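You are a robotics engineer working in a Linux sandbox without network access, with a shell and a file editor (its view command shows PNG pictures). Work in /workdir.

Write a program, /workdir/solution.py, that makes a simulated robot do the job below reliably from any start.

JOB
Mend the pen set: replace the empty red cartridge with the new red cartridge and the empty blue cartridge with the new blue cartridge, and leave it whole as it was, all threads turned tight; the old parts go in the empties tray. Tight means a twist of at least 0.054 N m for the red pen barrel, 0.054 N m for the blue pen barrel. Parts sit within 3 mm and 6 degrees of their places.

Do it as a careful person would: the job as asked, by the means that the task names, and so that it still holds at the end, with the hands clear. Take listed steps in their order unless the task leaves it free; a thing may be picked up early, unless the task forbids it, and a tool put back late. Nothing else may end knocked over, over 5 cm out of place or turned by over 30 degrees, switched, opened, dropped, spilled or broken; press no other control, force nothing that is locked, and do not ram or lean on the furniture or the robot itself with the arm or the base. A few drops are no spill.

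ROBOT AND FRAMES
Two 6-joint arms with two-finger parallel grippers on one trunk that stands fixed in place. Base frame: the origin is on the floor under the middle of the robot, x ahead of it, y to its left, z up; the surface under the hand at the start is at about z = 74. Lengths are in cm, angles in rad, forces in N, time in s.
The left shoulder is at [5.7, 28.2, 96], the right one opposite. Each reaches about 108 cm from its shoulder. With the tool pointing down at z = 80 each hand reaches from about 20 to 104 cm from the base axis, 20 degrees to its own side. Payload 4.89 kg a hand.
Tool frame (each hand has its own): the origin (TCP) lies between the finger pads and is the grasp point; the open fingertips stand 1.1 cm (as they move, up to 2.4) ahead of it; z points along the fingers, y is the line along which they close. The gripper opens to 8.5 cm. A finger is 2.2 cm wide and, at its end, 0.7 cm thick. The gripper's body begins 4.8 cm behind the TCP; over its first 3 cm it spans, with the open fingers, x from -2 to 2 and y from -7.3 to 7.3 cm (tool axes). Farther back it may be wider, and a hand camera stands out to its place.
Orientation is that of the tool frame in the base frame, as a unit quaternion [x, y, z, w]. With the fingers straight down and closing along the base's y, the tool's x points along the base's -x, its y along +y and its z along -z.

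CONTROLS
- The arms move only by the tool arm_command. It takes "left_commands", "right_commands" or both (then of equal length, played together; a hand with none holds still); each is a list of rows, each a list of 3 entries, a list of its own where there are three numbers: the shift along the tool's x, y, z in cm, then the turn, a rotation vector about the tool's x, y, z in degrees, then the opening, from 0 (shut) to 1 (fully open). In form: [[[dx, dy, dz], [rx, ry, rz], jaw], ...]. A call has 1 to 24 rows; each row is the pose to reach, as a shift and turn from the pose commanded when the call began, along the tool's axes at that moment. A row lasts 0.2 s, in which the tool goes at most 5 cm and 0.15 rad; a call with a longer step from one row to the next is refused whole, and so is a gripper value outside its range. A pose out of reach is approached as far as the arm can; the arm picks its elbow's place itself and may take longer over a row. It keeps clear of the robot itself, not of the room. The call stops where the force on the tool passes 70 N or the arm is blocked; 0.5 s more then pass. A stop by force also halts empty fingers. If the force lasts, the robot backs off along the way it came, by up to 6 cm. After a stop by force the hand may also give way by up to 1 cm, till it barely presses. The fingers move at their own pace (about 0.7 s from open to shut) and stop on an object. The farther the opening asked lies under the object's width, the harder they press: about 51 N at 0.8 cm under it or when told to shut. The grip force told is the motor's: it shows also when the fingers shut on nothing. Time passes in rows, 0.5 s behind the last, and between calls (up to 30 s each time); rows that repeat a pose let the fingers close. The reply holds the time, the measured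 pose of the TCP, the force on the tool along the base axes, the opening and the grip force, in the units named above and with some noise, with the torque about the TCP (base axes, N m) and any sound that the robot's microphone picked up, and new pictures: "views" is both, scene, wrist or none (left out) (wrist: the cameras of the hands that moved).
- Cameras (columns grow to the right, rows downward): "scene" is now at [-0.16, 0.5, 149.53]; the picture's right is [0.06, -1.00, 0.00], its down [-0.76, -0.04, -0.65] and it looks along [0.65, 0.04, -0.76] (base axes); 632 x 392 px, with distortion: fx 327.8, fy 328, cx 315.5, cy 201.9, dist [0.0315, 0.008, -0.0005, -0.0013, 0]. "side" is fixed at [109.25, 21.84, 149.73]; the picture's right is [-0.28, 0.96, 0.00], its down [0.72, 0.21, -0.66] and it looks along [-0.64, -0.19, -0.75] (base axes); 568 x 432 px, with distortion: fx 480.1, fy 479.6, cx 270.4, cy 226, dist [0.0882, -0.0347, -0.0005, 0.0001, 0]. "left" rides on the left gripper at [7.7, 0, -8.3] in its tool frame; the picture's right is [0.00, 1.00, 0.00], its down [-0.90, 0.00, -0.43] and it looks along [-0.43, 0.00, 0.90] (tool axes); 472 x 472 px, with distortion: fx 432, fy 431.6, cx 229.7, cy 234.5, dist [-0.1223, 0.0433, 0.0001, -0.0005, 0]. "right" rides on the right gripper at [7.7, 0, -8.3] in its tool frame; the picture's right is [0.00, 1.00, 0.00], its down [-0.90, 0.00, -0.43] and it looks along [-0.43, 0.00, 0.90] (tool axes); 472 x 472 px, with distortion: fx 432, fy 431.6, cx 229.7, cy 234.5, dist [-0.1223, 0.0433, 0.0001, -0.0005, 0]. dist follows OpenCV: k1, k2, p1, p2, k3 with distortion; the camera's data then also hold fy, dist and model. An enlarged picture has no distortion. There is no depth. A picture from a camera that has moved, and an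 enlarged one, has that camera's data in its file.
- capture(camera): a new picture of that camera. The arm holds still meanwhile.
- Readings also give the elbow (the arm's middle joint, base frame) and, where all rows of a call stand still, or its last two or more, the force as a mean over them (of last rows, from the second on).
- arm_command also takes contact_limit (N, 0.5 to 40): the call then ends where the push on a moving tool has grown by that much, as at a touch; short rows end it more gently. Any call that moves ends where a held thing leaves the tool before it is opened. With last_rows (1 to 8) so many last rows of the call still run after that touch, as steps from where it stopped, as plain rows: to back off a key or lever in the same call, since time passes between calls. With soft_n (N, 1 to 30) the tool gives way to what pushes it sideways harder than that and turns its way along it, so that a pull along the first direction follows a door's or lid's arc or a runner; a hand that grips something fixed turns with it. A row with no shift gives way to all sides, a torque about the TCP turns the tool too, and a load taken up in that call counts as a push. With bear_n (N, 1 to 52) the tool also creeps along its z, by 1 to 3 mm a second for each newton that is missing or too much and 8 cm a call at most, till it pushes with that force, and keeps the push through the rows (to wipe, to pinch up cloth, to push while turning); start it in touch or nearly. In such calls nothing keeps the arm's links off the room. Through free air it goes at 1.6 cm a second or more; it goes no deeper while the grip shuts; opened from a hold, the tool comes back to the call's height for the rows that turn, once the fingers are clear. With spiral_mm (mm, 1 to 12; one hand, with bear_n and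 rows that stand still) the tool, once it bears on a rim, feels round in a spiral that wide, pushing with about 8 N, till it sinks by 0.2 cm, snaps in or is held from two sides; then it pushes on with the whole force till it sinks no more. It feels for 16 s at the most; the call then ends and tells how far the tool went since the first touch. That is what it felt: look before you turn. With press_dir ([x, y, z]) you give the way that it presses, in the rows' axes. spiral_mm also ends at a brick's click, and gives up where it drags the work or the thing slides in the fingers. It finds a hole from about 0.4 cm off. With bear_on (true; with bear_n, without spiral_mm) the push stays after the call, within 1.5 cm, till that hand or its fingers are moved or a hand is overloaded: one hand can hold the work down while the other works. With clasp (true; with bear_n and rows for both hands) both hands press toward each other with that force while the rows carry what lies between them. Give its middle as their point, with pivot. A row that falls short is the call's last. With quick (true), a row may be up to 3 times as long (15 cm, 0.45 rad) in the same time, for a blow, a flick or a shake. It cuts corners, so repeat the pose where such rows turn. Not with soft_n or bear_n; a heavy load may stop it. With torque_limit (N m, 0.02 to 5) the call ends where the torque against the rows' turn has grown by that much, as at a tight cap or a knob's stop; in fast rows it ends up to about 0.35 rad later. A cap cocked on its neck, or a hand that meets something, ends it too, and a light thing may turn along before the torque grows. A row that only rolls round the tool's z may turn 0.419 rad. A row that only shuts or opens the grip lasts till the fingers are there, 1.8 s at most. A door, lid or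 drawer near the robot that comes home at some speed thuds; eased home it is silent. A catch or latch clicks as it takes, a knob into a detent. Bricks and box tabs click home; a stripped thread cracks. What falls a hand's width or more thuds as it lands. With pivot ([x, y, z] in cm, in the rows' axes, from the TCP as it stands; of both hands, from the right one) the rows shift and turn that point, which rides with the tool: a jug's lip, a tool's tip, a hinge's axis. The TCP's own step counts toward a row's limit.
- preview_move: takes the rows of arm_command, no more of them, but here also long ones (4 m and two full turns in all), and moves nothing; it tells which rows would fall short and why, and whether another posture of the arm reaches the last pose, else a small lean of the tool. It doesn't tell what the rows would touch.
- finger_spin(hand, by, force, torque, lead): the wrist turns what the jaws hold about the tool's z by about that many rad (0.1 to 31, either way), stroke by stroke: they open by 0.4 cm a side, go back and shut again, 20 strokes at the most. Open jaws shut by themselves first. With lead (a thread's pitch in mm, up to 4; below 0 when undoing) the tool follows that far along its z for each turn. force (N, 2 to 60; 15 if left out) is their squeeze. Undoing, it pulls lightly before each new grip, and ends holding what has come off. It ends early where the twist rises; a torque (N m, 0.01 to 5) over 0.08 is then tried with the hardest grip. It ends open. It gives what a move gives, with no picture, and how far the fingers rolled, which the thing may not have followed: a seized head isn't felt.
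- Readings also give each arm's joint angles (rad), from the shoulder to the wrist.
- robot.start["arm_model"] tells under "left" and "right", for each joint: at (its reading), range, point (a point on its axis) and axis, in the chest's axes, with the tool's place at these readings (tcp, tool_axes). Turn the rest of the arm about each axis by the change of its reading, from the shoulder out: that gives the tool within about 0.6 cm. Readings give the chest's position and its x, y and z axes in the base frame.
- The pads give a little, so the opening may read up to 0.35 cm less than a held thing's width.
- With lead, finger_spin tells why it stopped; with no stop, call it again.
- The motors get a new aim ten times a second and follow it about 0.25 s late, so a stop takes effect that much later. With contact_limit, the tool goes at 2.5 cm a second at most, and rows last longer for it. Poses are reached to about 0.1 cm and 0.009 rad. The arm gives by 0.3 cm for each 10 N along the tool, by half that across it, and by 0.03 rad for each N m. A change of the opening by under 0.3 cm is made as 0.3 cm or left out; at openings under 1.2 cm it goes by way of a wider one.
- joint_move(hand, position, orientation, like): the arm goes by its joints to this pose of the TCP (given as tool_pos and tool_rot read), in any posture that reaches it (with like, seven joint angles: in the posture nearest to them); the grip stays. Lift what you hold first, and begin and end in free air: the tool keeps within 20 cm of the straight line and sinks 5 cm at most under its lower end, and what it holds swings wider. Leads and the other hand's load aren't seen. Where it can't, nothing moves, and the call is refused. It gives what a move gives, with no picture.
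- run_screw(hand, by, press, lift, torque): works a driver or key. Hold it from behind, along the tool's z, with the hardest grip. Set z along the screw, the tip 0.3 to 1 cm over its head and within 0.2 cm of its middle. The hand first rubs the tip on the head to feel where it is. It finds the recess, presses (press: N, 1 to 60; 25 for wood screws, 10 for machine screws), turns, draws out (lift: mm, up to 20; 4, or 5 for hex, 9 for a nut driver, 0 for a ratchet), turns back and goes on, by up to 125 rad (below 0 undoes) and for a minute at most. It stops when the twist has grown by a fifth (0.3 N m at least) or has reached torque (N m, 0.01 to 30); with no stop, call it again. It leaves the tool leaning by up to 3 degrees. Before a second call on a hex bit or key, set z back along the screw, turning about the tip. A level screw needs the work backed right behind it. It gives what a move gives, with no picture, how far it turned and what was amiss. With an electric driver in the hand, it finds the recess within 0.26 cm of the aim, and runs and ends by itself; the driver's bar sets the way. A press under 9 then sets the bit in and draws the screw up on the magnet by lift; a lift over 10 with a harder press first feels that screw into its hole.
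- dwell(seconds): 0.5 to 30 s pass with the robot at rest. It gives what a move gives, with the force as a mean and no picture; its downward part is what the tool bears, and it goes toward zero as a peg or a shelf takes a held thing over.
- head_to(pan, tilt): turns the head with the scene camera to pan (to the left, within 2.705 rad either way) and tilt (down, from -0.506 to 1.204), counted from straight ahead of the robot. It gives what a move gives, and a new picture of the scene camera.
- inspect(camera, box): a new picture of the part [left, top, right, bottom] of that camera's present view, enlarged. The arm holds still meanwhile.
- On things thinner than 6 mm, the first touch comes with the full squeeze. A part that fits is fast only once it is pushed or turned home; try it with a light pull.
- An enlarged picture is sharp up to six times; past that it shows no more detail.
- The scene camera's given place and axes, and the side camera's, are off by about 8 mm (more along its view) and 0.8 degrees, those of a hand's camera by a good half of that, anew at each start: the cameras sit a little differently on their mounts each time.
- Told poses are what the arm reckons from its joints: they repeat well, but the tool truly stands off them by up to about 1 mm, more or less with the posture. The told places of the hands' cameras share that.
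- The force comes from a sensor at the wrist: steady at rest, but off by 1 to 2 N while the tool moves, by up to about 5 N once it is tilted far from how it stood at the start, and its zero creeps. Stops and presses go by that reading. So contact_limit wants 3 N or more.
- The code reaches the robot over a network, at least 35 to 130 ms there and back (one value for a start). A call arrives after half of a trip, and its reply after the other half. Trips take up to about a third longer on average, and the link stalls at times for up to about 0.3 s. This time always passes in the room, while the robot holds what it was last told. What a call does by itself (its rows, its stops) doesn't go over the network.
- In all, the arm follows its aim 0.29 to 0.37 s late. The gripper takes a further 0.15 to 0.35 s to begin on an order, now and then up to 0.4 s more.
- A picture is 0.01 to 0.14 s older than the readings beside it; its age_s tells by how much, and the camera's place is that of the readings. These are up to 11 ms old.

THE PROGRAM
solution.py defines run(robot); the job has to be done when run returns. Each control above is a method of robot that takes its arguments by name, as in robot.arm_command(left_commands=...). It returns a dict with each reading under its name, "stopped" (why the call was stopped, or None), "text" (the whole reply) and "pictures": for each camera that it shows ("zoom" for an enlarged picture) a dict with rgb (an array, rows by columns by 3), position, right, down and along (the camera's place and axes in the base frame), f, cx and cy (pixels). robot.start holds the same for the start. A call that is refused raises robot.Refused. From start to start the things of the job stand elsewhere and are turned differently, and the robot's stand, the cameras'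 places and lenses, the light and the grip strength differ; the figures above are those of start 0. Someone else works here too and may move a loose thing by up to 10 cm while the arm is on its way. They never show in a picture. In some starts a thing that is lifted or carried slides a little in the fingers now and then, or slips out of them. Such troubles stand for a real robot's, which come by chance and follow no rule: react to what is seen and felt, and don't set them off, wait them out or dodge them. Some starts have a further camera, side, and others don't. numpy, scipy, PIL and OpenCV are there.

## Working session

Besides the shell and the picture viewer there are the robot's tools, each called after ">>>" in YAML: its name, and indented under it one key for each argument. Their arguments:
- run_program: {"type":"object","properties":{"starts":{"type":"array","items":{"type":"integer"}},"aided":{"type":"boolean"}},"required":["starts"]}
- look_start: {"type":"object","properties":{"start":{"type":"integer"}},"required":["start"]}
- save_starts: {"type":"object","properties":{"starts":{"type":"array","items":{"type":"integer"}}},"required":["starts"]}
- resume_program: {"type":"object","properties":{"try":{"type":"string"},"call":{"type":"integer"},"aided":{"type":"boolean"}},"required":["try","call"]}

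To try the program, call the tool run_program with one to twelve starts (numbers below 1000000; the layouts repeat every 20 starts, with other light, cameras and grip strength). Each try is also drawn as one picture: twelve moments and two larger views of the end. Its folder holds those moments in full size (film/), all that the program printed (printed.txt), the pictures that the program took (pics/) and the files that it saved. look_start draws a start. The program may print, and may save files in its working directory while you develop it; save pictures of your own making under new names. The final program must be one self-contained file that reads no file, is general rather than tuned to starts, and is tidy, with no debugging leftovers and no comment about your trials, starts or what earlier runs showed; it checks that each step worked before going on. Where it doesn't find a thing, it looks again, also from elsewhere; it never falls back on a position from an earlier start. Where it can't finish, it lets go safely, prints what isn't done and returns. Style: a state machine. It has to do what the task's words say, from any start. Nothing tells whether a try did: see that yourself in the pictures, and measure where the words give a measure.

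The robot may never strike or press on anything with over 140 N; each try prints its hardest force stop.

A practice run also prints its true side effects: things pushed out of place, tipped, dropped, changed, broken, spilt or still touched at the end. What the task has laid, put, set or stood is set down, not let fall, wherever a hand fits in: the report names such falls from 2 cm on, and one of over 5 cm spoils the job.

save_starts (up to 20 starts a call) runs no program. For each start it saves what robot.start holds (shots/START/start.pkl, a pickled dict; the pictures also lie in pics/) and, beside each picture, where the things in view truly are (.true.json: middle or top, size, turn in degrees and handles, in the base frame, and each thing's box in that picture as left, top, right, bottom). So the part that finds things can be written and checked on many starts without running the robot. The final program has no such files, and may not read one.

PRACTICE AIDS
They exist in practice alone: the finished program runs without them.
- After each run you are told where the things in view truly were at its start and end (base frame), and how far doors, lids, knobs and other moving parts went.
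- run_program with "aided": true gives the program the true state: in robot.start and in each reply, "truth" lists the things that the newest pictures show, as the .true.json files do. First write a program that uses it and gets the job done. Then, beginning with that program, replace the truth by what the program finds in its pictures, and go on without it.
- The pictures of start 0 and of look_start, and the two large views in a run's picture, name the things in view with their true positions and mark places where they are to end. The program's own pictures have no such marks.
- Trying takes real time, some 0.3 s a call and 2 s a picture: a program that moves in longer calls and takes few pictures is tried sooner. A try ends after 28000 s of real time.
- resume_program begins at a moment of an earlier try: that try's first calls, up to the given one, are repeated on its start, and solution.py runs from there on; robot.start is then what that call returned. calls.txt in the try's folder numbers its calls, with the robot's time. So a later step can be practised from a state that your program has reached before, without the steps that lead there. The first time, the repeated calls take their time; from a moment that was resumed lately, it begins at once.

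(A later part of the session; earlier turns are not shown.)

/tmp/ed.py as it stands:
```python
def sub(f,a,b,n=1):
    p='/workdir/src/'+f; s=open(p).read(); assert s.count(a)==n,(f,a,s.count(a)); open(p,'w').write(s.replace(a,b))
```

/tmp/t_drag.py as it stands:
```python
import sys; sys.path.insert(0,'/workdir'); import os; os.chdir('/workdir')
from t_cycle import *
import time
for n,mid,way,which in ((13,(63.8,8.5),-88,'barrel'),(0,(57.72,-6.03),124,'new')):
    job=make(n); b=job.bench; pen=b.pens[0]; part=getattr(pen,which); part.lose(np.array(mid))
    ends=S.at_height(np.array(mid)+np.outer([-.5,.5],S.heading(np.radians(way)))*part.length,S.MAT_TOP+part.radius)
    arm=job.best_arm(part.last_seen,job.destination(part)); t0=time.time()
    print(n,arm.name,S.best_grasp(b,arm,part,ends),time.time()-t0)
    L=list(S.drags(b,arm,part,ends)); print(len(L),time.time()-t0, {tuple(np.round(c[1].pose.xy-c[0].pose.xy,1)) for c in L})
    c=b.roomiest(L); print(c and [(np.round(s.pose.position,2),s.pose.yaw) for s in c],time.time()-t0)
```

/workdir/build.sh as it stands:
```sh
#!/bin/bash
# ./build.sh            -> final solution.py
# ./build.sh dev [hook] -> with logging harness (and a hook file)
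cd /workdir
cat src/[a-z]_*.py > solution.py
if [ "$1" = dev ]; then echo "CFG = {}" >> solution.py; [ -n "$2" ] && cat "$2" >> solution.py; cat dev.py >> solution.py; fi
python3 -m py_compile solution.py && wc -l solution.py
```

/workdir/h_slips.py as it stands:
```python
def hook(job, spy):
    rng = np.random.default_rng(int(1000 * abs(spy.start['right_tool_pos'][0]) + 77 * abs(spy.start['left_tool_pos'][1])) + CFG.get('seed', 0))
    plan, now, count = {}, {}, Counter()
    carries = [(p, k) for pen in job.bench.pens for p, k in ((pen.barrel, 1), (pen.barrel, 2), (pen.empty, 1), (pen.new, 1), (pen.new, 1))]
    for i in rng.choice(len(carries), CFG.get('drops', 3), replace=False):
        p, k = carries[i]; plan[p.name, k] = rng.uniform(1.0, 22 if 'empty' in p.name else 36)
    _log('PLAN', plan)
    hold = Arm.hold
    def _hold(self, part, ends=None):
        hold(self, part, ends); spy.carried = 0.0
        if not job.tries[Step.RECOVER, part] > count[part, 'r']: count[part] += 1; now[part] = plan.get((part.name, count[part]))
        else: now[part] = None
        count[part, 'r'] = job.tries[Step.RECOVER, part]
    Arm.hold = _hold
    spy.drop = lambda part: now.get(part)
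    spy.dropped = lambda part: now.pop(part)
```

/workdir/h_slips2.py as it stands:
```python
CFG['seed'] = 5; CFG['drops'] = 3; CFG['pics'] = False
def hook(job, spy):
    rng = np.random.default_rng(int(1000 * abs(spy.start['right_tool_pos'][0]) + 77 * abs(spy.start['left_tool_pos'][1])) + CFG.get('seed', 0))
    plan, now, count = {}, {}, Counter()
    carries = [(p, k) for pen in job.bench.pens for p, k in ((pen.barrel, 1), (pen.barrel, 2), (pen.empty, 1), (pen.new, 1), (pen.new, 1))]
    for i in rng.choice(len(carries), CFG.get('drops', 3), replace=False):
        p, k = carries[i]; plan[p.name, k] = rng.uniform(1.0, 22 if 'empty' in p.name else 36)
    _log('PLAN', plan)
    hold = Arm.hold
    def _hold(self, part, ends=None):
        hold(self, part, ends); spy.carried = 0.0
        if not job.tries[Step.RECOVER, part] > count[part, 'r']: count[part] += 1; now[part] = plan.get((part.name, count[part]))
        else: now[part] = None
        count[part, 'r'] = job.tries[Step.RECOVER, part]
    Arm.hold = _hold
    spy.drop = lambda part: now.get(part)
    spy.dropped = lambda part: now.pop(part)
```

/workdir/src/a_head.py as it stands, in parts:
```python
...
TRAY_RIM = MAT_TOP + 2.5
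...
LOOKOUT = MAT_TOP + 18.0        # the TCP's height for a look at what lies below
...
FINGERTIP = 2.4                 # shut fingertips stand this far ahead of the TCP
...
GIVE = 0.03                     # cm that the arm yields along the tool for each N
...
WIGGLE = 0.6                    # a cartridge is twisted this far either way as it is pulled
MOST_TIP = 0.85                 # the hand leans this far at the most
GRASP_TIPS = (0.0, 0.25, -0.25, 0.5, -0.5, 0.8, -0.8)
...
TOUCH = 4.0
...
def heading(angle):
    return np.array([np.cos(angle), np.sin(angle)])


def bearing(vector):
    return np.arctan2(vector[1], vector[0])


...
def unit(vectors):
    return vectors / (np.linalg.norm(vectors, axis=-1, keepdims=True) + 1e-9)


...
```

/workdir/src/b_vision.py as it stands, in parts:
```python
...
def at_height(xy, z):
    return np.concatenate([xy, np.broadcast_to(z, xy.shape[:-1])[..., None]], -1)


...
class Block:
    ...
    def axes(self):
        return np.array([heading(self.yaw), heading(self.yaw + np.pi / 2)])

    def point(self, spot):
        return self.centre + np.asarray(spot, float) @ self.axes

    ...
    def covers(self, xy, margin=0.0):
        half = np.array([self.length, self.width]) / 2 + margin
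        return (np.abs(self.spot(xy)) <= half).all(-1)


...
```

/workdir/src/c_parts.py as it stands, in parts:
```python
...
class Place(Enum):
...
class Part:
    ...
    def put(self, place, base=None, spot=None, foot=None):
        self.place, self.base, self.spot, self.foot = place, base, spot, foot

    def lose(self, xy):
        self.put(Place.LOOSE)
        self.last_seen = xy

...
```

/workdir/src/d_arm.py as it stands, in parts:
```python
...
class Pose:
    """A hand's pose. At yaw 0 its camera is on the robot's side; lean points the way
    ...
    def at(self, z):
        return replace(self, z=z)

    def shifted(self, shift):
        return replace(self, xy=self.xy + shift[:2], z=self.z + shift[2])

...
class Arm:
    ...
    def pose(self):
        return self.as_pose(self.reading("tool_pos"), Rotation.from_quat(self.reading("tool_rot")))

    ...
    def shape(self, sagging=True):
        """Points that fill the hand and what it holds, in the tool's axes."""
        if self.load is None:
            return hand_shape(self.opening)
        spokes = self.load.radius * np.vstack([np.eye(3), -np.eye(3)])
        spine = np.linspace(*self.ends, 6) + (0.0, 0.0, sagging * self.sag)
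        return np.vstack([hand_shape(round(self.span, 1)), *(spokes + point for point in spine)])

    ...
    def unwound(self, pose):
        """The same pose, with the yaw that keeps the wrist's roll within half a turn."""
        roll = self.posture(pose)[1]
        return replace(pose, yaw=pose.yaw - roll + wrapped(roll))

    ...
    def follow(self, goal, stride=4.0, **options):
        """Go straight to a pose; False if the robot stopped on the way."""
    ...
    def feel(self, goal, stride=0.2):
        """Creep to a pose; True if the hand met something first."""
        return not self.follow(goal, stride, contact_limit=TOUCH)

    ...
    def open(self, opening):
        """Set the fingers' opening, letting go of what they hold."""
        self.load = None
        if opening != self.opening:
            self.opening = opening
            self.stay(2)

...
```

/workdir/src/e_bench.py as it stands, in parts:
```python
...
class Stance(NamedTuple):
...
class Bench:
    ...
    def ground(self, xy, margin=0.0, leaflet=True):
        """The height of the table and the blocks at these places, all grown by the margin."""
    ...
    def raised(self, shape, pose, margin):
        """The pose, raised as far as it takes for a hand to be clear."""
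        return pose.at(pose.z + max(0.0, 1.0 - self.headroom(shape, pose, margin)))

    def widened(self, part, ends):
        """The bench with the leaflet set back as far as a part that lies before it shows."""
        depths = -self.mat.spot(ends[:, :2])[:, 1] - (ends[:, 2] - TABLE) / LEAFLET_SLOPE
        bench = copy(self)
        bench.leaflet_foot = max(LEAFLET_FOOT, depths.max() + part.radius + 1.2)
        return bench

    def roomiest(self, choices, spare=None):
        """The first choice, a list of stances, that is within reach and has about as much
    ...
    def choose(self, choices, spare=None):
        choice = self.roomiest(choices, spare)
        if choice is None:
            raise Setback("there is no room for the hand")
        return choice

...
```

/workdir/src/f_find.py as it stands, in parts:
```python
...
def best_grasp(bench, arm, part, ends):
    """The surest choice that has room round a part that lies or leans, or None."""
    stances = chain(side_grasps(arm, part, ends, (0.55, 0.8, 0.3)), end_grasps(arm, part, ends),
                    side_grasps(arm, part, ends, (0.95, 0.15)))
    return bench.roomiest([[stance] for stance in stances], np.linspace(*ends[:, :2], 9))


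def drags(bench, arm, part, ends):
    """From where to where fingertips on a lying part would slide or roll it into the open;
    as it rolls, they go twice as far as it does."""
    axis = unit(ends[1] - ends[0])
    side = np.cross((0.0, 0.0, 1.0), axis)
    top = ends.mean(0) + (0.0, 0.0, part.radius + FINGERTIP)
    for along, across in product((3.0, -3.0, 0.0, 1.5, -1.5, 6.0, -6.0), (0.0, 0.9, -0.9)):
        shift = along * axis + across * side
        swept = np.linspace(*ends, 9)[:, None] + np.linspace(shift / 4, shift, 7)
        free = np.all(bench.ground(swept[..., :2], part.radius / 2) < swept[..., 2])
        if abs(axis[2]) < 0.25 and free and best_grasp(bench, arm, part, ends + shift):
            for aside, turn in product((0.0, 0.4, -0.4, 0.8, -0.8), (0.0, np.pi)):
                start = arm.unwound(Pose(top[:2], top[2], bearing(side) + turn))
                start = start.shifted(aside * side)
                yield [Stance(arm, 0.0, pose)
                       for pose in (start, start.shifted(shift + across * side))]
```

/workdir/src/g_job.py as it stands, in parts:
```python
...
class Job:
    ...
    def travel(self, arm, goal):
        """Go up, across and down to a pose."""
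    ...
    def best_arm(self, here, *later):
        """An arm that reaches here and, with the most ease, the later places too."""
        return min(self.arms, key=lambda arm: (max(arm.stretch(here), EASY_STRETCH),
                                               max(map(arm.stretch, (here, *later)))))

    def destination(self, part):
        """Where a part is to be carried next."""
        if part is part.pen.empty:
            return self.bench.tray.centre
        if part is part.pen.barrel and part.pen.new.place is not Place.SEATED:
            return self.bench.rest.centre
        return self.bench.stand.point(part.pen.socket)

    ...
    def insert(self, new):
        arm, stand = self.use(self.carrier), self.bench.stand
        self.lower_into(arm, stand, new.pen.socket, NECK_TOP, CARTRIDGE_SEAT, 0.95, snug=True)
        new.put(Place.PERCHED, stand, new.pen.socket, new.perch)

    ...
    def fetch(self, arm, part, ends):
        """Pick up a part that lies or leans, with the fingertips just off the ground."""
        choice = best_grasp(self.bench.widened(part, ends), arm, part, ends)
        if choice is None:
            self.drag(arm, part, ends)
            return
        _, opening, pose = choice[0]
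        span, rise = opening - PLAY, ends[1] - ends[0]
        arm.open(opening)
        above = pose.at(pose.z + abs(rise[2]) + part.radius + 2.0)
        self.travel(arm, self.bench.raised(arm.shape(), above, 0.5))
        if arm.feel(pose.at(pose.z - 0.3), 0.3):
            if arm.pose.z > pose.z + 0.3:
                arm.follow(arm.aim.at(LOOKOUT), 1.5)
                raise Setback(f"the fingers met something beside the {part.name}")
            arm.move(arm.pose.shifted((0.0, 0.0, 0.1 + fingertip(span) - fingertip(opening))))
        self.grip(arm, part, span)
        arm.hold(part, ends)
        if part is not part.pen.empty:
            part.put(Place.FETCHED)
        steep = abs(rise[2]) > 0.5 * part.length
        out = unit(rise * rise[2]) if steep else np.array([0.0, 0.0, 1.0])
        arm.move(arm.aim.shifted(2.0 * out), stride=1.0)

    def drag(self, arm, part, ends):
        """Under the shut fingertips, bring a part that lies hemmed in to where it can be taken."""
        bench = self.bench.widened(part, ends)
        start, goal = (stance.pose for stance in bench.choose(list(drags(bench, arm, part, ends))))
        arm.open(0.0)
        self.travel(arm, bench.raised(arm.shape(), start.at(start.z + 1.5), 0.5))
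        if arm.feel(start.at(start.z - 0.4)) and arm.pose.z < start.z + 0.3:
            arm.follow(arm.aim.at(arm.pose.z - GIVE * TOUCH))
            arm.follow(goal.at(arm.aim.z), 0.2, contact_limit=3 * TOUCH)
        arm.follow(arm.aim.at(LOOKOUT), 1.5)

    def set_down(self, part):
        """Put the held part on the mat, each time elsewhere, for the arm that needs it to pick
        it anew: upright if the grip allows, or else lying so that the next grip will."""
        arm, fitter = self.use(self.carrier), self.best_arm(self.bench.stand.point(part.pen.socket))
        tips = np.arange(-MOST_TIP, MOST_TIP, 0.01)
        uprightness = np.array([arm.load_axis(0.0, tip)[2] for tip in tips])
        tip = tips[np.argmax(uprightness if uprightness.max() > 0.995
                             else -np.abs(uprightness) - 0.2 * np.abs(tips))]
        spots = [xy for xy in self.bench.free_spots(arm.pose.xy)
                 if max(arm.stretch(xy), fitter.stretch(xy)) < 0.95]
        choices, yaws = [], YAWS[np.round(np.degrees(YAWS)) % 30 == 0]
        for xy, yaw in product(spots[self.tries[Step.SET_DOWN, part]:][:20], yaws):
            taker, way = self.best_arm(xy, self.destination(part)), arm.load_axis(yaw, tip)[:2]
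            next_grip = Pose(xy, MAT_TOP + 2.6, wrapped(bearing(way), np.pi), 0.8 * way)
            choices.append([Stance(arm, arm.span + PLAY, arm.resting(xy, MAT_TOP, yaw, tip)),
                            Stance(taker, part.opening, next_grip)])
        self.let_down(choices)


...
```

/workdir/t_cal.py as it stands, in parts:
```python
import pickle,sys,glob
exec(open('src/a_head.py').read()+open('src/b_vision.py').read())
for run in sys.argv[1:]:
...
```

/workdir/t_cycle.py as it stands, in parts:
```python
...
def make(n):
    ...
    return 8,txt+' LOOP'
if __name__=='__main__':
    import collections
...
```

```bash
cd /workdir; cat > t_hem.py <<'EOF'
from t_cycle import *
import collections
def free(b,part,ends):
    sp=np.linspace(*ends,13); ax=S.unit(ends[1]-ends[0]); side=np.cross((0,0,1.),ax)
    pts=np.vstack([sp+k*part.radius*side for k in (-1,0,1)])
    return np.all(b.ground(pts[:,:2],0,leaflet=False)<pts[:,2])
def one(seed):
    rng=np.random.default_rng(seed); n=seed%20; job=make(n); b=job.bench
    pen=b.pens[rng.integers(2)]; case=rng.choice(4)
    peg=max(S.PEGS,key=lambda p:np.linalg.norm(b.rest.point(p)-b.stand.centre)); sock=b.stand.point(pen.socket)
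    if case==0: part=pen.barrel; far=b.rest.point(peg)
    elif case==1: part=pen.barrel; pen.empty.put(S.Place.DISCARDED); pen.new.put(S.Place.SEATED,b.stand,pen.socket,S.CARTRIDGE_SEAT); far=b.rest.point(peg)
    elif case==2: part=pen.new; pen.empty.put(S.Place.DISCARDED); pen.barrel.put(S.Place.STORED,b.rest,np.array(peg),S.REST_TOP); far=b.holder.centre
    else: part=pen.empty; pen.barrel.put(S.Place.STORED,b.rest,np.array(peg),S.REST_TOP); far=b.tray.centre
    while True:
        xy=sock+rng.random()*(far-sock)+rng.normal(size=2)*4; ax=S.heading(rng.uniform(-np.pi,np.pi))
        g=float(b.ground(xy,0,leaflet=False))
        if g>S.TRAY_FLOOR+.01 or (g>S.MAT_TOP and part is pen.empty): continue
        ends=S.at_height(xy+np.outer([-.5,.5],ax)*part.length,g+part.radius)
        if free(b,part,ends): break
    side=np.cross((0,0,1.),S.unit(ends[1]-ends[0]))
    for _ in range(int(rng.exponential(30))):
        if not free(b,part,ends+0.1*side) or b.ground((ends.mean(0)+0.1*side)[:2],0,leaflet=False)!=g: break
        ends=ends+0.1*side
    part.lose(ends.mean(0)[:2]); arm=job.best_arm(part.last_seen,job.destination(part))
    if S.best_grasp(b.widened(part,ends),arm,part,ends): return 'ok',''
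    out=[]
    for k in (1,-1,2,-2,3,-3):
        if all(free(b,part,ends+t*k*0.9*side) for t in (.25,.5,.75,1)) and S.best_grasp(b,arm,part,ends+k*.9*side): out.append('roll%d'%abs(k)); break
    for blk in (b.tray,b.holder,b.rest):
        c=blk.centre
        if not blk.covers(part.last_seen,6): continue
        for way in (*blk.axes,*-blk.axes):
            blk.centre=c+2.0*way
            ok=free(b,part,ends) and S.best_grasp(b,arm,part,ends)
            blk.centre=c
            if ok: out.append(blk.name.split()[-1]); break
    return '+'.join(out) or 'none','seed %d case %d %s near %s'%(seed,case,part.name,[k.name for k in b.blocks if k.covers(part.last_seen,3)])+(' IN TRAY' if g>S.MAT_TOP else '')
if __name__=='__main__':
    with Pool(2) as p: Rr=p.map(one,range(int(sys.argv[1]),int(sys.argv[2])),chunksize=5)
    print(collections.Counter(r[0] for r in Rr))
    for k,t in sorted(Rr):
        if k!='ok': print(k,t)
EOF
OMP_NUM_THREADS=1 timeout 570 python3 t_hem.py 0 600
```

```text
Counter({'ok': 547, 'roll1': 13, 'roll1+tray': 9, 'roll1+holder': 8, 'holder': 5, 'none': 4, 'tray+rest': 3, 'tray': 3, 'roll2+tray': 2, 'roll2': 2, 'roll2+holder': 2, 'roll2+rest': 1, 'roll1+rest': 1})
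holder seed 257 case 2 new blue cartridge near ['pen stand', 'cartridge holder']
holder seed 424 case 2 new red cartridge near ['pen stand', 'cartridge holder']
holder seed 472 case 2 new red cartridge near ['pen stand', 'cartridge holder']
holder seed 87 case 2 new blue cartridge near ['pen stand', 'cartridge holder']
holder seed 96 case 2 new blue cartridge near ['pen stand', 'cartridge holder']
none seed 23 case 2 new red cartridge near ['pen stand', 'cartridge holder']
none seed 462 case 3 empty blue cartridge near ['pen stand', 'empties tray']
none seed 463 case 3 empty blue cartridge near ['pen stand', 'empties tray']
none seed 559 case 3 empty red cartridge near ['pen stand', 'empties tray', 'barrel rest']
roll1 seed 107 case 2 new red cartridge near ['pen stand']
roll1 seed 134 case 3 empty blue cartridge near ['pen stand']
roll1 seed 193 case 2 new blue cartridge near ['pen stand']
roll1 seed 206 case 3 empty blue cartridge near ['pen stand']
roll1 seed 216 case 3 empty blue cartridge near ['pen stand']
roll1 seed 493 case 3 empty blue cartridge near ['pen stand', 'barrel rest']
roll1 seed 517 case 3 empty blue cartridge near ['pen stand']
roll1 seed 554 case 3 empty blue cartridge near ['pen stand']
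roll1 seed 569 case 3 empty red cartridge near ['pen stand']
roll1 seed 584 case 3 empty red cartridge near ['pen stand']
roll1 seed 76 case 3 empty blue cartridge near ['pen stand']
roll1 seed 93 case 3 empty blue cartridge near ['pen stand']
roll1 seed 99 case 2 new blue cartridge near ['pen stand']
roll1+holder seed 114 case 2 new red cartridge near ['cartridge holder']
roll1+holder seed 121 case 2 new red cartridge near ['pen stand']
roll1+holder seed 128 case 2 new blue cartridge near ['cartridge holder']
roll1+holder seed 138 case 2 new blue cartridge near ['cartridge holder']
roll1+holder seed 154 case 2 new red cartridge near ['pen stand']
roll1+holder seed 293 case 2 new red cartridge near ['cartridge holder']
roll1+holder seed 538 case 2 new red cartridge near ['cartridge holder']
roll1+holder seed 62 case 2 new red cartridge near ['cartridge holder']
roll1+rest seed 498 case 3 empty red cartridge near ['barrel rest']
roll1+tray seed 110 case 3 empty blue cartridge near ['empties tray']
roll1+tray seed 117 case 3 empty red cartridge near ['empties tray']
roll1+tray seed 163 case 3 empty red cartridge near ['empties tray']
roll1+tray seed 198 case 3 empty red cartridge near ['pen stand', 'empties tray', 'barrel rest']
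roll1+tray seed 255 case 3 empty red cartridge near ['empties tray']
roll1+tray seed 322 case 1 red barrel near ['pen stand', 'barrel rest']
roll1+tray seed 366 case 0 red barrel near ['empties tray', 'barrel rest']
roll1+tray seed 522 case 0 red barrel near ['empties tray'] IN TRAY
roll1+tray seed 98 case 3 empty red cartridge near ['pen stand', 'empties tray']
roll2 seed 133 case 3 empty blue cartridge near ['pen stand', 'barrel rest']
roll2 seed 488 case 0 blue barrel near ['pen stand']
roll2+holder seed 574 case 2 new red cartridge near ['pen stand', 'cartridge holder']
roll2+holder seed 581 case 2 new red cartridge near ['pen stand']
roll2+rest seed 178 case 3 empty blue cartridge near ['barrel rest']
roll2+tray seed 26 case 1 blue barrel near ['empties tray'] IN TRAY
roll2+tray seed 499 case 3 empty blue cartridge near ['pen stand', 'empties tray']
tray seed 182 case 0 blue barrel near ['pen stand', 'empties tray']
tray seed 542 case 3 empty blue cartridge near ['pen stand', 'empties tray']
tray seed 573 case 0 blue barrel near ['empties tray', 'barrel rest']
tray+rest seed 220 case 3 empty blue cartridge near ['empties tray', 'barrel rest']
tray+rest seed 409 case 1 red barrel near ['empties tray', 'barrel rest']
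tray+rest seed 42 case 3 empty red cartridge near ['empties tray', 'barrel rest']
```

```bash
cd /workdir; python3 - <<'EOF'
import sys,re; sys.path.insert(0,'/tmp')
from ed import sub
s=open('src/f_find.py').read(); i=s.index('def drags(')
s=s[:i]+'''def rolls(bench, arm, part, ends):
    """From where to where fingertips on a lying part go, to roll it a step toward more room."""
    axis = unit(ends[1] - ends[0])
    top = ends.mean(0) + (0.0, 0.0, part.radius + FINGERTIP)
    for steps, way in product((1, 2, 3), (1, -1)):
        step = way * ROLLING_STEP * np.cross((0.0, 0.0, 1.0), axis)
        swept = np.linspace(*ends, 9)[:, None] + np.linspace(step / 4, steps * step, 7)
        free = np.all(bench.ground(swept[..., :2], part.radius / 2) < swept[..., 2])
        if abs(axis[2]) < 0.25 and free and best_grasp(bench, arm, part, ends + steps * step):
            for aside, turn in product((0.0, 0.45, 0.9), (0.0, np.pi)):
                start = arm.unwound(Pose(top[:2], top[2], bearing(step) + turn))
                yield [Stance(arm, 0.0, start.shifted((aside + k) * step)) for k in (0, 2)]


def shoves(tray, arm, xy):
    """From where to where fingertips in the tray go, to push it off a place close beside it."""
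    spot, half = tray.spot(xy), np.array([tray.length, tray.width]) / 2
    axis = np.argmax(np.abs(spot) - half)
    way = -np.sign(spot[axis]) * tray.axes[axis]
    for turn in (0.0, np.pi) if tray.covers(xy, 2.5) and not tray.covers(xy) else ():
        start = arm.unwound(Pose(tray.centre, TRAY_RIM + 1.8, bearing(way) + turn))
        yield [Stance(arm, 0.0, start.shifted(k * np.r_[(half[axis] + 0.4) * way, 1.0]))
               for k in (0, 1)]


'''
open('src/f_find.py','w').write(s)
s=open('src/g_job.py').read(); i=s.index('    def drag('); j=s.index('    def set_down(')
s=s[:i]+'''    def make_room(self, arm, part, ends):
        """With shut fingertips, roll a part that lies hemmed in, or push the tray off it."""
        bench = self.bench.widened(part, ends)
        choice = (bench.roomiest(list(rolls(bench, arm, part, ends)))
                  or bench.choose(list(shoves(bench.tray, arm, part.last_seen))))
        start, goal = (stance.pose for stance in choice)
        arm.open(0.0)
        self.travel(arm, bench.raised(arm.shape(), start.at(start.z + 1.5), 0.5))
        arm.feel(start.at(start.z - 0.3))
        if arm.pose.z < start.z + 0.3:
            arm.follow(arm.aim.at(arm.pose.z - GIVE * TOUCH))
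            arm.follow(goal.at(arm.aim.z), 0.2, contact_limit=3 * TOUCH)
        arm.follow(arm.aim.at(LOOKOUT), 1.5)

'''+s[j:]
s=s.replace('self.drag(arm, part, ends)','self.make_room(arm, part, ends)')
open('src/g_job.py','w').write(s)
sub('a_head.py','''MOST_TIP = 0.85 ''','''ROLLING_STEP = 0.9              # a lying part is rolled this far at a time
MOST_TIP = 0.85 ''')
EOF
sed -i 's/L=list(S.drags(b,arm,part,ends))/L=list(S.rolls(b,arm,part,ends)) or list(S.shoves(b.tray,arm,part.last_seen))/' /tmp/t_drag.py; python3 /tmp/t_drag.py; ./build.sh dev h_resume.py; awk 'length>100' src/*.py
```

```text
13 left None 1.9378857612609863
2 1.939481496810913 {(np.float64(-4.1), np.float64(-0.1))}
[(array([59. , 11.9, 79.1]), np.float64(-3.106686068549907)), (array([54.85, 11.76, 80.1 ]), np.float64(-3.106686068549907))] 1.941446304321289
0 left None 1.837080717086792
18 2.715522527694702 {(np.float64(-1.5), np.float64(-1.0))}
[(array([57.38, -6.26, 77.93]), np.float64(-2.5481807079117207)), (array([55.89, -7.26, 77.93]), np.float64(-2.5481807079117207))] 2.7332515716552734
1811 solution.py
```

>>> resume_program:
  try: "032_start2013"
  call: 90
  aided: true

```text
start 2013: the program ran to its end; ended at 474 s after 179 calls; force stops 0; side effects: none; picture: runs/036_start2013/film.png
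truly, at the start (base frame, cm): pen stand middle [64.1, -4.9, 77.3], turned -71.0 degrees; red nib section middle [62.7, -0.9, 79.3], turned -71.0 degrees; red cartridge middle [62.6, -32.5, 77.1], turned -88.0 degrees; red pen barrel middle [62.7, -0.9, 84.2], turned -71.0 degrees; blue nib section middle [65.4, -8.9, 79.3], turned -71.0 degrees; blue cartridge middle [66.8, -24.4, 77.1], turned -88.0 degrees; blue pen barrel middle [65.4, -8.9, 84.2], turned -71.0 degrees; empties tray top [59.0, 11.9, 75.2], turned -88.0 degrees; empties tray middle [59.0, 11.9, 76.0], turned -88.0 degrees; black cartridge middle [62.5, -28.5, 77.1], turned -88.0 degrees; cartridge holder middle [64.7, -28.4, 75.6], turned -88.0 degrees; green cartridge middle [62.4, -24.5, 77.1], turned -88.0 degrees; barrel rest middle [69.0, 12.2, 76.2], turned -88.0 degrees; teal work mat middle [63.1, -8.0, 74.4], turned -88.0 degrees; mounting board middle [65.0, -78.0, 90.1], turned -90.0 degrees
truly, at the end (base frame, cm): pen stand middle [64.1, -4.9, 77.3], turned -71.0 degrees; red nib section middle [62.7, -0.9, 79.3], turned -71.0 degrees; red cartridge middle [62.6, -32.5, 77.1], turned -88.0 degrees; red pen barrel middle [69.0, 15.2, 79.2], turned 141.0 degrees; blue nib section middle [65.4, -8.9, 79.3], turned -71.0 degrees; blue cartridge middle [66.8, -24.4, 77.1], turned -88.0 degrees; blue pen barrel middle [65.4, -8.9, 84.2], turned -71.0 degrees; empty red cartridge middle [62.7, -0.9, 82.0], turned -71.0 degrees; empties tray top [57.2, 11.9, 75.2], turned -88.0 degrees; black cartridge middle [62.5, -28.5, 77.1], turned -88.0 degrees; green cartridge middle [62.4, -24.5, 77.1], turned -88.0 degrees; cartridge holder middle [64.7, -28.4, 75.6], turned -88.0 degrees
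Not done: the empty red cartridge is not in the tray; the new red cartridge is not fitted; the red barrel is not screwed on; the empty blue cartridge is not in the tray; the new blue cartridge is not fitted
```

```bash
cd /workdir
(echo "CFG['seed'] = 11; CFG['drops'] = 4; CFG['pics'] = False"; cat h_slips.py) > h_slips2.py; ./build.sh dev h_slips2.py; rm -rf src_bak5; cp -r src src_bak5
```

```text
1810 solution.py
```

>>> run_program:
  starts: [2001,2002,2003,2004,2008,2011,2014,2015,2017,2019]
  aided: true

```text
start 2001: the program ran to its end; ended at 1016 s after 541 calls; force stops 0; side effects: none; picture: runs/037_start2001/film.png
truly, at the start (base frame, cm): pen stand middle [61.3, -2.6, 77.3], turned -98.0 degrees; red nib section middle [61.9, 1.6, 79.3], turned -98.0 degrees; red cartridge middle [62.4, -26.2, 77.1], turned -90.0 degrees; red pen barrel middle [61.9, 1.6, 84.2], turned -98.0 degrees; blue nib section middle [60.6, -6.7, 79.3], turned -98.0 degrees; blue cartridge middle [66.8, -18.2, 77.1], turned -90.0 degrees; blue pen barrel middle [60.6, -6.7, 84.2], turned -98.0 degrees; empties tray top [60.1, 18.3, 75.2], turned -90.0 degrees; black cartridge middle [62.4, -22.2, 77.1], turned -90.0 degrees; green cartridge middle [62.4, -18.2, 77.1], turned -90.0 degrees; empties tray middle [60.1, 18.3, 76.0], turned -90.0 degrees; cartridge holder middle [64.6, -22.2, 75.6], turned -90.0 degrees; barrel rest middle [70.1, 18.3, 76.2], turned -90.0 degrees; teal work mat middle [63.6, -1.7, 74.4], turned -90.0 degrees
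truly, at the end (base frame, cm): pen stand middle [61.7, -2.6, 77.3], turned -100.0 degrees; red nib section middle [62.4, 1.6, 79.3], turned -100.0 degrees; red cartridge middle [62.4, 1.6, 82.0], turned 103.0 degrees; red pen barrel middle [62.4, 1.6, 84.2], turned 142.0 degrees; blue nib section middle [61.0, -6.7, 79.3], turned -100.0 degrees; blue cartridge middle [61.0, -6.7, 81.9], turned -81.0 degrees; blue pen barrel middle [61.0, -6.7, 84.2], turned 136.0 degrees; empty blue cartridge middle [61.0, 18.8, 75.6], turned 82.0 degrees; empties tray top [60.2, 18.3, 75.2], turned -90.0 degrees; mounting board middle [65.0, -73.0, 90.1], turned -90.0 degrees; black cartridge middle [62.4, -22.4, 77.1], turned -88.0 degrees
INSERT (new red cartridge): the new red cartridge slipped from the fingers
DISCARD (empty blue cartridge): the empty blue cartridge slipped from the fingers
MOUNT (blue barrel): the blue barrel slipped from the fingers
Both pens are mended.

start 2002: the program ran to its end; ended at 1482 s after 840 calls; force stops 0; side effects: none; picture: runs/037_start2002/film.png
truly, at the start (base frame, cm): pen stand middle [77.1, 1.2, 77.3], turned -108.0 degrees; red cartridge middle [77.4, -25.3, 77.1], turned -89.0 degrees; red pen barrel middle [78.5, 5.2, 84.2], turned -108.0 degrees; blue nib section middle [75.8, -2.8, 79.3], turned -108.0 degrees; blue cartridge middle [81.8, -17.3, 77.1], turned -89.0 degrees; blue pen barrel middle [75.8, -2.8, 84.2], turned -108.0 degrees; empties tray top [74.6, 19.2, 75.2], turned -89.0 degrees; empties tray middle [74.6, 19.2, 76.0], turned -89.0 degrees; barrel rest middle [84.6, 19.3, 76.2], turned -89.0 degrees; black cartridge middle [77.4, -21.3, 77.1], turned -89.0 degrees; green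 cartridge middle [77.4, -17.3, 77.1], turned -89.0 degrees; cartridge holder middle [79.6, -21.3, 75.6], turned -89.0 degrees; teal work mat middle [78.4, -0.8, 74.4], turned -89.0 degrees
truly, at the end (base frame, cm): pen stand middle [77.3, 1.2, 77.3], turned -109.0 degrees; red nib section middle [78.6, 5.2, 79.3], turned -109.0 degrees; red cartridge middle [78.6, 5.2, 82.0], turned 93.0 degrees; red pen barrel middle [78.6, 5.2, 84.2], turned -117.0 degrees; blue nib section middle [75.9, -2.8, 79.3], turned -109.0 degrees; blue cartridge middle [75.9, -2.8, 82.0], turned -91.0 degrees; blue pen barrel middle [75.9, -2.8, 84.2], turned 27.0 degrees; empty red cartridge middle [74.8, 18.7, 75.6], turned -90.0 degrees; empty blue cartridge middle [75.8, 15.5, 75.6], turned -70.0 degrees; empties tray top [74.7, 19.2, 75.2], turned -89.0 degrees
PARK (red barrel): the red barrel slipped from the fingers
DISCARD (empty red cartridge): the empty red cartridge slipped from the fingers
INSERT (new red cartridge): the new red cartridge slipped from the fingers
RECOVER (new red cartridge): the new red cartridge is not between the fingers
MOUNT (blue barrel): the blue barrel slipped from the fingers
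Both pens are mended.

start 2003: the program ran to its end; ended at 794 s after 422 calls; force stops 0; side effects: none; picture: runs/037_start2003/film.png
truly, at the start (base frame, cm): pen stand middle [78.1, 5.3, 77.3], turned -101.0 degrees; red nib section middle [78.9, 9.4, 79.3], turned -101.0 degrees; red cartridge middle [71.9, -16.5, 77.1], turned -90.0 degrees; red pen barrel middle [78.9, 9.4, 84.2], turned -101.0 degrees; blue nib section middle [77.3, 1.2, 79.3], turned -101.0 degrees; blue cartridge middle [76.3, -8.5, 77.1], turned -90.0 degrees; blue pen barrel middle [77.3, 1.2, 84.2], turned -101.0 degrees; empties tray top [65.9, 6.4, 75.2], turned -95.0 degrees; empties tray middle [65.9, 6.4, 76.0], turned -95.0 degrees; black cartridge middle [71.9, -12.5, 77.1], turned -90.0 degrees; green cartridge middle [71.9, -8.5, 77.1], turned -90.0 degrees; teal work mat middle [73.0, 8.0, 74.4], turned -90.0 degrees; cartridge holder middle [74.1, -12.5, 75.6], turned -90.0 degrees; barrel rest middle [79.4, 28.0, 76.2], turned -90.0 degrees
truly, at the end (base frame, cm): pen stand middle [78.5, 5.4, 77.3], turned -101.0 degrees; red nib section middle [79.3, 9.6, 79.3], turned -101.0 degrees; red cartridge middle [79.3, 9.6, 82.0], turned -90.0 degrees; red pen barrel middle [79.3, 9.6, 84.2], turned 149.0 degrees; blue nib section middle [77.7, 1.3, 79.3], turned -101.0 degrees; blue cartridge middle [77.7, 1.3, 82.0], turned -50.0 degrees; blue pen barrel middle [77.7, 1.3, 84.2], turned 78.0 degrees; empty red cartridge middle [65.9, 4.1, 75.6], turned -94.0 degrees; empty blue cartridge middle [66.9, 6.4, 75.6], turned 85.0 degrees; empties tray top [66.1, 6.5, 75.2], turned -95.0 degrees; mounting board middle [75.0, -63.0, 90.1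], turned -90.0 degrees
DISCARD (empty blue cartridge): the empty blue cartridge slipped from the fingers
MOUNT (blue barrel): the blue barrel slipped from the fingers
Both pens are mended.

start 2004: the program ran to its end; ended at 1238 s after 668 calls; force stops 0; side effects: none; picture: runs/037_start2004/film.png
truly, at the start (base frame, cm): pen stand middle [67.2, 7.5, 77.3], turned -77.0 degrees; red nib section middle [66.2, 11.6, 79.3], turned -77.0 degrees; red cartridge middle [67.3, -13.9, 77.1], turned -88.0 degrees; red pen barrel middle [66.2, 11.6, 84.2], turned -77.0 degrees; blue nib section middle [68.1, 3.5, 79.3], turned -77.0 degrees; blue cartridge middle [71.5, -5.7, 77.1], turned -88.0 degrees; blue pen barrel middle [68.1, 3.5, 84.2], turned -77.0 degrees; empties tray top [63.7, 30.6, 75.2], turned -88.0 degrees; black cartridge middle [67.2, -9.9, 77.1], turned -88.0 degrees; empties tray middle [63.7, 30.6, 76.0], turned -88.0 degrees; green cartridge middle [67.1, -5.9, 77.1], turned -88.0 degrees; cartridge holder middle [69.4, -9.8, 75.6], turned -88.0 degrees; teal work mat middle [67.8, 10.7, 74.4], turned -88.0 degrees; barrel rest middle [73.7, 30.8, 76.2], turned -88.0 degrees
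truly, at the end (base frame, cm): pen stand middle [67.0, 8.7, 77.3], turned -77.0 degrees; red nib section middle [66.1, 12.8, 79.3], turned -77.0 degrees; red cartridge middle [66.1, 12.8, 82.0], turned -10.0 degrees; red pen barrel middle [66.1, 12.8, 84.2], turned -89.0 degrees; blue nib section middle [67.9, 4.6, 79.3], turned -77.0 degrees; blue cartridge middle [67.9, 4.6, 82.0], turned -87.0 degrees; blue pen barrel middle [67.9, 4.6, 84.2], turned -176.0 degrees; empties tray top [63.8, 30.6, 75.2], turned -88.0 degrees; mounting board middle [70.0, -58.0, 90.1], turned -90.0 degrees; empties tray middle [63.8, 30.6, 76.0], turned -88.0 degrees
UNSCREW (red barrel): the red barrel slid in the fingers
INSERT (new red cartridge): the new red cartridge slipped from the fingers
MOUNT (red barrel): the red barrel slipped from the fingers
PARK (blue barrel): the blue barrel slipped from the fingers
Both pens are mended.

start 2008: the program ran to its end; ended at 1023 s after 542 calls; force stops 0; side effects: none; picture: runs/037_start2008/film.png
truly, at the start (base frame, cm): pen stand middle [68.8, 11.1, 77.3], turned -90.0 degrees; red nib section middle [68.8, 15.3, 79.3], turned -90.0 degrees; red cartridge middle [62.7, -16.6, 77.1], turned -89.0 degrees; red pen barrel middle [68.8, 15.3, 84.2], turned -90.0 degrees; blue nib section middle [68.8, 6.9, 79.3], turned -90.0 degrees; blue cartridge middle [67.0, -8.5, 77.1], turned -89.0 degrees; blue pen barrel middle [68.8, 6.9, 84.2], turned -90.0 degrees; empties tray top [56.7, 6.7, 75.2], turned -166.0 degrees; black cartridge middle [62.6, -12.6, 77.1], turned -89.0 degrees; green cartridge middle [62.6, -8.6, 77.1], turned -89.0 degrees; cartridge holder middle [64.8, -12.5, 75.6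], turned -89.0 degrees; barrel rest middle [69.8, 28.0, 76.2], turned -89.0 degrees; empties tray middle [56.7, 6.7, 76.0], turned -166.0 degrees; teal work mat middle [63.6, 8.0, 74.4], turned -89.0 degrees; tester pen leaflet middle [90.3, 12.9, 87.3], turned -89.0 degrees; mounting board middle [65.0, -58.0, 90.1], turned -90.0 degrees
truly, at the end (base frame, cm): pen stand middle [69.2, 11.3, 77.3], turned -91.0 degrees; red nib section middle [69.2, 15.5, 79.3], turned -91.0 degrees; red cartridge middle [69.2, 15.5, 82.0], turned -75.0 degrees; red pen barrel middle [69.2, 15.5, 84.2], turned 153.0 degrees; blue nib section middle [69.1, 7.1, 79.3], turned -91.0 degrees; blue cartridge middle [69.1, 7.1, 82.0], turned -88.0 degrees; blue pen barrel middle [69.1, 7.1, 84.2], turned 146.0 degrees; empty red cartridge middle [56.4, 9.7, 75.6], turned -76.0 degrees; empty blue cartridge middle [57.3, 6.0, 75.6], turned 15.0 degrees; empties tray top [56.8, 6.7, 75.2], turned -166.0 degrees; mounting board middle [65.0, -58.0, 90.1], turned -90.0 degrees
PULL (empty red cartridge): the empty red cartridge slipped from the fingers
INSERT (new red cartridge): the new red cartridge slipped from the fingers
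PARK (blue barrel): the blue barrel slipped from the fingers
PARK (blue barrel): the blue barrel did not go into its place
DISCARD (empty blue cartridge): the empty blue cartridge slipped from the fingers
Both pens are mended.

start 2011: the program ran to its end; ended at 1043 s after 573 calls; force stops 0; side effects: none; picture: runs/037_start2011/film.png
truly, at the start (base frame, cm): pen stand middle [63.8, 8.6, 77.3], turned -79.0 degrees; red nib section middle [63.0, 12.7, 79.3], turned -79.0 degrees; red cartridge middle [65.7, -18.4, 77.1], turned -90.0 degrees; red pen barrel middle [63.0, 12.7, 84.2], turned -79.0 degrees; blue nib section middle [64.6, 4.5, 79.3], turned -79.0 degrees; blue cartridge middle [70.1, -10.4, 77.1], turned -90.0 degrees; blue pen barrel middle [64.6, 4.5, 84.2], turned -79.0 degrees; empties tray top [63.5, 26.1, 75.2], turned -90.0 degrees; black cartridge middle [65.7, -14.4, 77.1], turned -90.0 degrees; green cartridge middle [65.7, -10.4, 77.1], turned -90.0 degrees; cartridge holder middle [67.9, -14.4, 75.6], turned -90.0 degrees; empties tray middle [63.5, 26.1, 76.0], turned -90.0 degrees; barrel rest middle [73.5, 26.1, 76.2], turned -90.0 degrees; teal work mat middle [66.9, 6.1, 74.4], turned -90.0 degrees; mounting board middle [70.0, -58.0, 90.1], turned -90.0 degrees
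truly, at the end (base frame, cm): pen stand middle [64.0, 8.8, 77.3], turned -79.0 degrees; red nib section middle [63.2, 13.0, 79.3], turned -79.0 degrees; red cartridge middle [63.2, 13.0, 81.9], turned 178.0 degrees; red pen barrel middle [63.2, 13.0, 84.2], turned 169.0 degrees; blue nib section middle [64.8, 4.7, 79.3], turned -79.0 degrees; blue cartridge middle [64.8, 4.7, 82.1], turned 153.0 degrees; blue pen barrel middle [64.8, 4.7, 84.2], turned 179.0 degrees; empty blue cartridge middle [64.8, 27.1, 75.6], turned -109.0 degrees; empties tray top [63.6, 26.2, 75.2], turned -90.0 degrees; mounting board middle [70.0, -58.0, 90.1], turned -90.0 degrees; empties tray middle [63.6, 26.2, 76.0], turned -90.0 degrees
INSERT (new red cartridge): the new red cartridge slipped from the fingers
PARK (blue barrel): the blue barrel slipped from the fingers
INSERT (new blue cartridge): the new blue cartridge slipped from the fingers
Both pens are mended.

start 2014: the program ran to its end; ended at 1117 s after 599 calls; force stops 0; side effects: none; picture: runs/037_start2014/film.png
truly, at the start (base frame, cm): pen stand middle [66.8, -4.2, 77.3], turned -79.0 degrees; red nib section middle [66.0, 0.0, 79.3], turned -79.0 degrees; red cartridge middle [62.0, -26.6, 77.1], turned -89.0 degrees; red pen barrel middle [66.0, 0.0, 84.2], turned -79.0 degrees; blue nib section middle [67.6, -8.3, 79.3], turned -79.0 degrees; blue cartridge middle [66.3, -18.5, 77.1], turned -89.0 degrees; blue pen barrel middle [67.6, -8.3, 84.2], turned -79.0 degrees; empties tray top [52.7, -5.8, 75.2], turned -91.0 degrees; black cartridge middle [62.0, -22.6, 77.1], turned -89.0 degrees; cartridge holder middle [64.2, -22.5, 75.6], turned -89.0 degrees; green cartridge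 middle [61.9, -18.6, 77.1], turned -89.0 degrees; mounting board middle [65.0, -68.0, 90.1], turned -90.0 degrees; barrel rest middle [69.1, 18.1, 76.2], turned -89.0 degrees; empties tray middle [52.7, -5.8, 76.0], turned -91.0 degrees; glue tin middle [85.0, -68.0, 90.9], turned 180.0 degrees; teal work mat middle [62.9, -2.0, 74.4], turned -89.0 degrees
truly, at the end (base frame, cm): pen stand middle [67.0, -4.2, 77.3], turned -79.0 degrees; red nib section middle [66.2, -0.1, 79.3], turned -79.0 degrees; red cartridge middle [66.2, -0.1, 82.0], turned -88.0 degrees; red pen barrel middle [66.2, -0.1, 84.2], turned 115.0 degrees; blue nib section middle [67.9, -8.3, 79.3], turned -79.0 degrees; blue cartridge middle [67.9, -8.3, 82.1], turned -89.0 degrees; blue pen barrel middle [67.9, -8.3, 84.2], turned -109.0 degrees; empty red cartridge middle [51.9, -5.7, 75.6], turned -91.0 degrees; empty blue cartridge middle [58.6, -5.7, 75.2], turned 176.0 degrees; empties tray top [52.8, -5.8, 75.2], turned -91.0 degrees; mounting board middle [65.0, -68.0, 90.1], turned -90.0 degrees; black cartridge middle [62.1, -22.3, 77.1], turned -90.0 degrees
DISCARD (empty red cartridge): the empty red cartridge slipped from the fingers
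MOUNT (red barrel): the red barrel slipped from the fingers
PULL (empty blue cartridge): the empty blue cartridge slipped from the fingers
DISCARD (empty blue cartridge): the empty blue cartridge met something on its way down
MOUNT (blue barrel): the blue barrel slipped from the fingers
Both pens are mended.

start 2015: the program ran to its end; ended at 1071 s after 577 calls; force stops 0; side effects: none; picture: runs/037_start2015/film.png
truly, at the start (base frame, cm): pen stand middle [64.0, 7.6, 77.3], turned -115.0 degrees; red nib section middle [65.8, 11.4, 79.3], turned -115.0 degrees; red cartridge middle [66.7, -16.3, 77.1], turned -90.0 degrees; red pen barrel middle [65.8, 11.4, 84.2], turned -115.0 degrees; blue nib section middle [62.3, 3.8, 79.3], turned -115.0 degrees; blue cartridge middle [71.2, -8.3, 77.1], turned -90.0 degrees; blue pen barrel middle [62.3, 3.8, 84.2], turned -115.0 degrees; empties tray top [64.8, 28.2, 75.2], turned -90.0 degrees; empties tray middle [64.8, 28.2, 76.0], turned -90.0 degrees; black cartridge middle [66.8, -12.3, 77.1], turned -90.0 degrees; green cartridge middle [66.8, -8.3, 77.1], turned -90.0 degrees; cartridge holder middle [69.0, -12.3, 75.6], turned -90.0 degrees; teal work mat middle [68.1, 8.2, 74.4], turned -90.0 degrees; barrel rest middle [74.8, 28.1, 76.2], turned -90.0 degrees
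truly, at the end (base frame, cm): pen stand middle [64.3, 7.8, 77.3], turned -115.0 degrees; red nib section middle [66.0, 11.6, 79.3], turned -115.0 degrees; red cartridge middle [66.0, 11.6, 82.0], turned -91.0 degrees; red pen barrel middle [66.0, 11.6, 84.2], turned 144.0 degrees; blue nib section middle [62.5, 4.0, 79.3], turned -115.0 degrees; blue cartridge middle [62.5, 4.0, 81.9], turned -90.0 degrees; blue pen barrel middle [62.5, 4.0, 84.2], turned -170.0 degrees; empties tray top [64.8, 28.2, 75.2], turned -90.0 degrees; mounting board middle [70.0, -63.0, 90.1], turned -90.0 degrees; empties tray middle [64.8, 28.2, 76.0], turned -90.0 degrees
truly, parts that move: pink mailer front wall turns from 90 (shut) to 0 (open) degrees: 0 at the start, 0 to 0 on the way, 0 at the end
PARK (red barrel): the red barrel slipped from the fingers
DISCARD (empty red cartridge): the empty red cartridge slipped from the fingers
MOUNT (blue barrel): the blue barrel slipped from the fingers
Both pens are mended.

start 2017: the program ran to its end; ended at 805 s after 423 calls; force stops 0; side effects: none; picture: runs/037_start2017/film.png
truly, at the start (base frame, cm): pen stand middle [63.4, 4.9, 77.3], turned -103.0 degrees; red nib section middle [64.4, 9.0, 79.3], turned -103.0 degrees; red cartridge middle [60.9, -17.8, 77.1], turned -91.0 degrees; red pen barrel middle [64.4, 9.0, 84.2], turned -103.0 degrees; blue nib section middle [62.5, 0.8, 79.3], turned -103.0 degrees; blue cartridge middle [65.4, -9.8, 77.1], turned -91.0 degrees; blue pen barrel middle [62.5, 0.8, 84.2], turned -103.0 degrees; empties tray top [59.1, 26.7, 75.2], turned -91.0 degrees; black cartridge middle [60.9, -13.8, 77.1], turned -91.0 degrees; green cartridge middle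 [61.0, -9.8, 77.1], turned -91.0 degrees; cartridge holder middle [63.1, -13.8, 75.6], turned -91.0 degrees; empties tray middle [59.1, 26.7, 76.0], turned -91.0 degrees; barrel rest middle [69.1, 26.6, 76.2], turned -91.0 degrees; teal work mat middle [62.4, 6.7, 74.4], turned -91.0 degrees
truly, at the end (base frame, cm): pen stand middle [63.6, 5.0, 77.3], turned -103.0 degrees; red nib section middle [64.5, 9.1, 79.3], turned -103.0 degrees; red cartridge middle [64.5, 9.1, 82.0], turned -102.0 degrees; red pen barrel middle [64.5, 9.1, 84.2], turned 143.0 degrees; blue nib section middle [62.6, 0.9, 79.3], turned -103.0 degrees; blue cartridge middle [62.6, 0.9, 82.0], turned -87.0 degrees; blue pen barrel middle [62.6, 0.9, 84.2], turned 145.0 degrees; empty blue cartridge middle [59.8, 27.7, 75.6], turned 85.0 degrees; empties tray top [59.2, 26.8, 75.2], turned -91.0 degrees; mounting board middle [65.0, -63.0, 90.1], turned -90.0 degrees; empties tray middle [59.2, 26.8, 76.0], turned -91.0 degrees
INSERT (new red cartridge): the new red cartridge slipped from the fingers
PARK (blue barrel): the blue barrel slipped from the fingers
Both pens are mended.

start 2019: the program ran to its end; ended at 1121 s after 599 calls; force stops 0; side effects: none; picture: runs/037_start2019/film.png
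truly, at the start (base frame, cm): pen stand middle [75.1, -8.3, 77.3], turned -86.0 degrees; red nib section middle [74.8, -4.1, 79.3], turned -86.0 degrees; red cartridge middle [71.8, -35.4, 77.1], turned -91.0 degrees; red pen barrel middle [74.8, -4.1, 84.2], turned -86.0 degrees; blue nib section middle [75.4, -12.5, 79.3], turned -86.0 degrees; blue cartridge middle [76.4, -27.5, 77.1], turned -91.0 degrees; blue pen barrel middle [75.4, -12.5, 84.2], turned -86.0 degrees; empties tray top [70.1, 9.1, 75.2], turned -91.0 degrees; black cartridge middle [71.9, -31.4, 77.1], turned -91.0 degrees; green cartridge middle [72.0, -27.4, 77.1], turned -91.0 degrees; cartridge holder middle [74.1, -31.4, 75.6], turned -91.0 degrees; empties tray middle [70.1, 9.1, 76.0], turned -91.0 degrees; teal work mat middle [73.4, -10.9, 74.4], turned -91.0 degrees; barrel rest middle [80.1, 9.0, 76.2], turned -91.0 degrees
truly, at the end (base frame, cm): pen stand middle [75.6, -9.5, 77.3], turned -86.0 degrees; red nib section middle [75.3, -5.3, 79.3], turned -86.0 degrees; red cartridge middle [75.2, -5.3, 81.9], turned -75.0 degrees; red pen barrel middle [75.3, -5.3, 84.2], turned 160.0 degrees; blue nib section middle [75.9, -13.7, 79.3], turned -86.0 degrees; blue cartridge middle [75.9, -13.7, 82.0], turned -163.0 degrees; blue pen barrel middle [75.9, -13.7, 84.2], turned 148.0 degrees; empties tray top [70.2, 9.1, 75.2], turned -91.0 degrees
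DISCARD (empty red cartridge): the empty red cartridge slipped from the fingers
INSERT (new red cartridge): the new red cartridge slipped from the fingers
UNSCREW (blue barrel): the blue barrel slid in the fingers
INSERT (new blue cartridge): the new blue cartridge slipped from the fingers
Both pens are mended.
```

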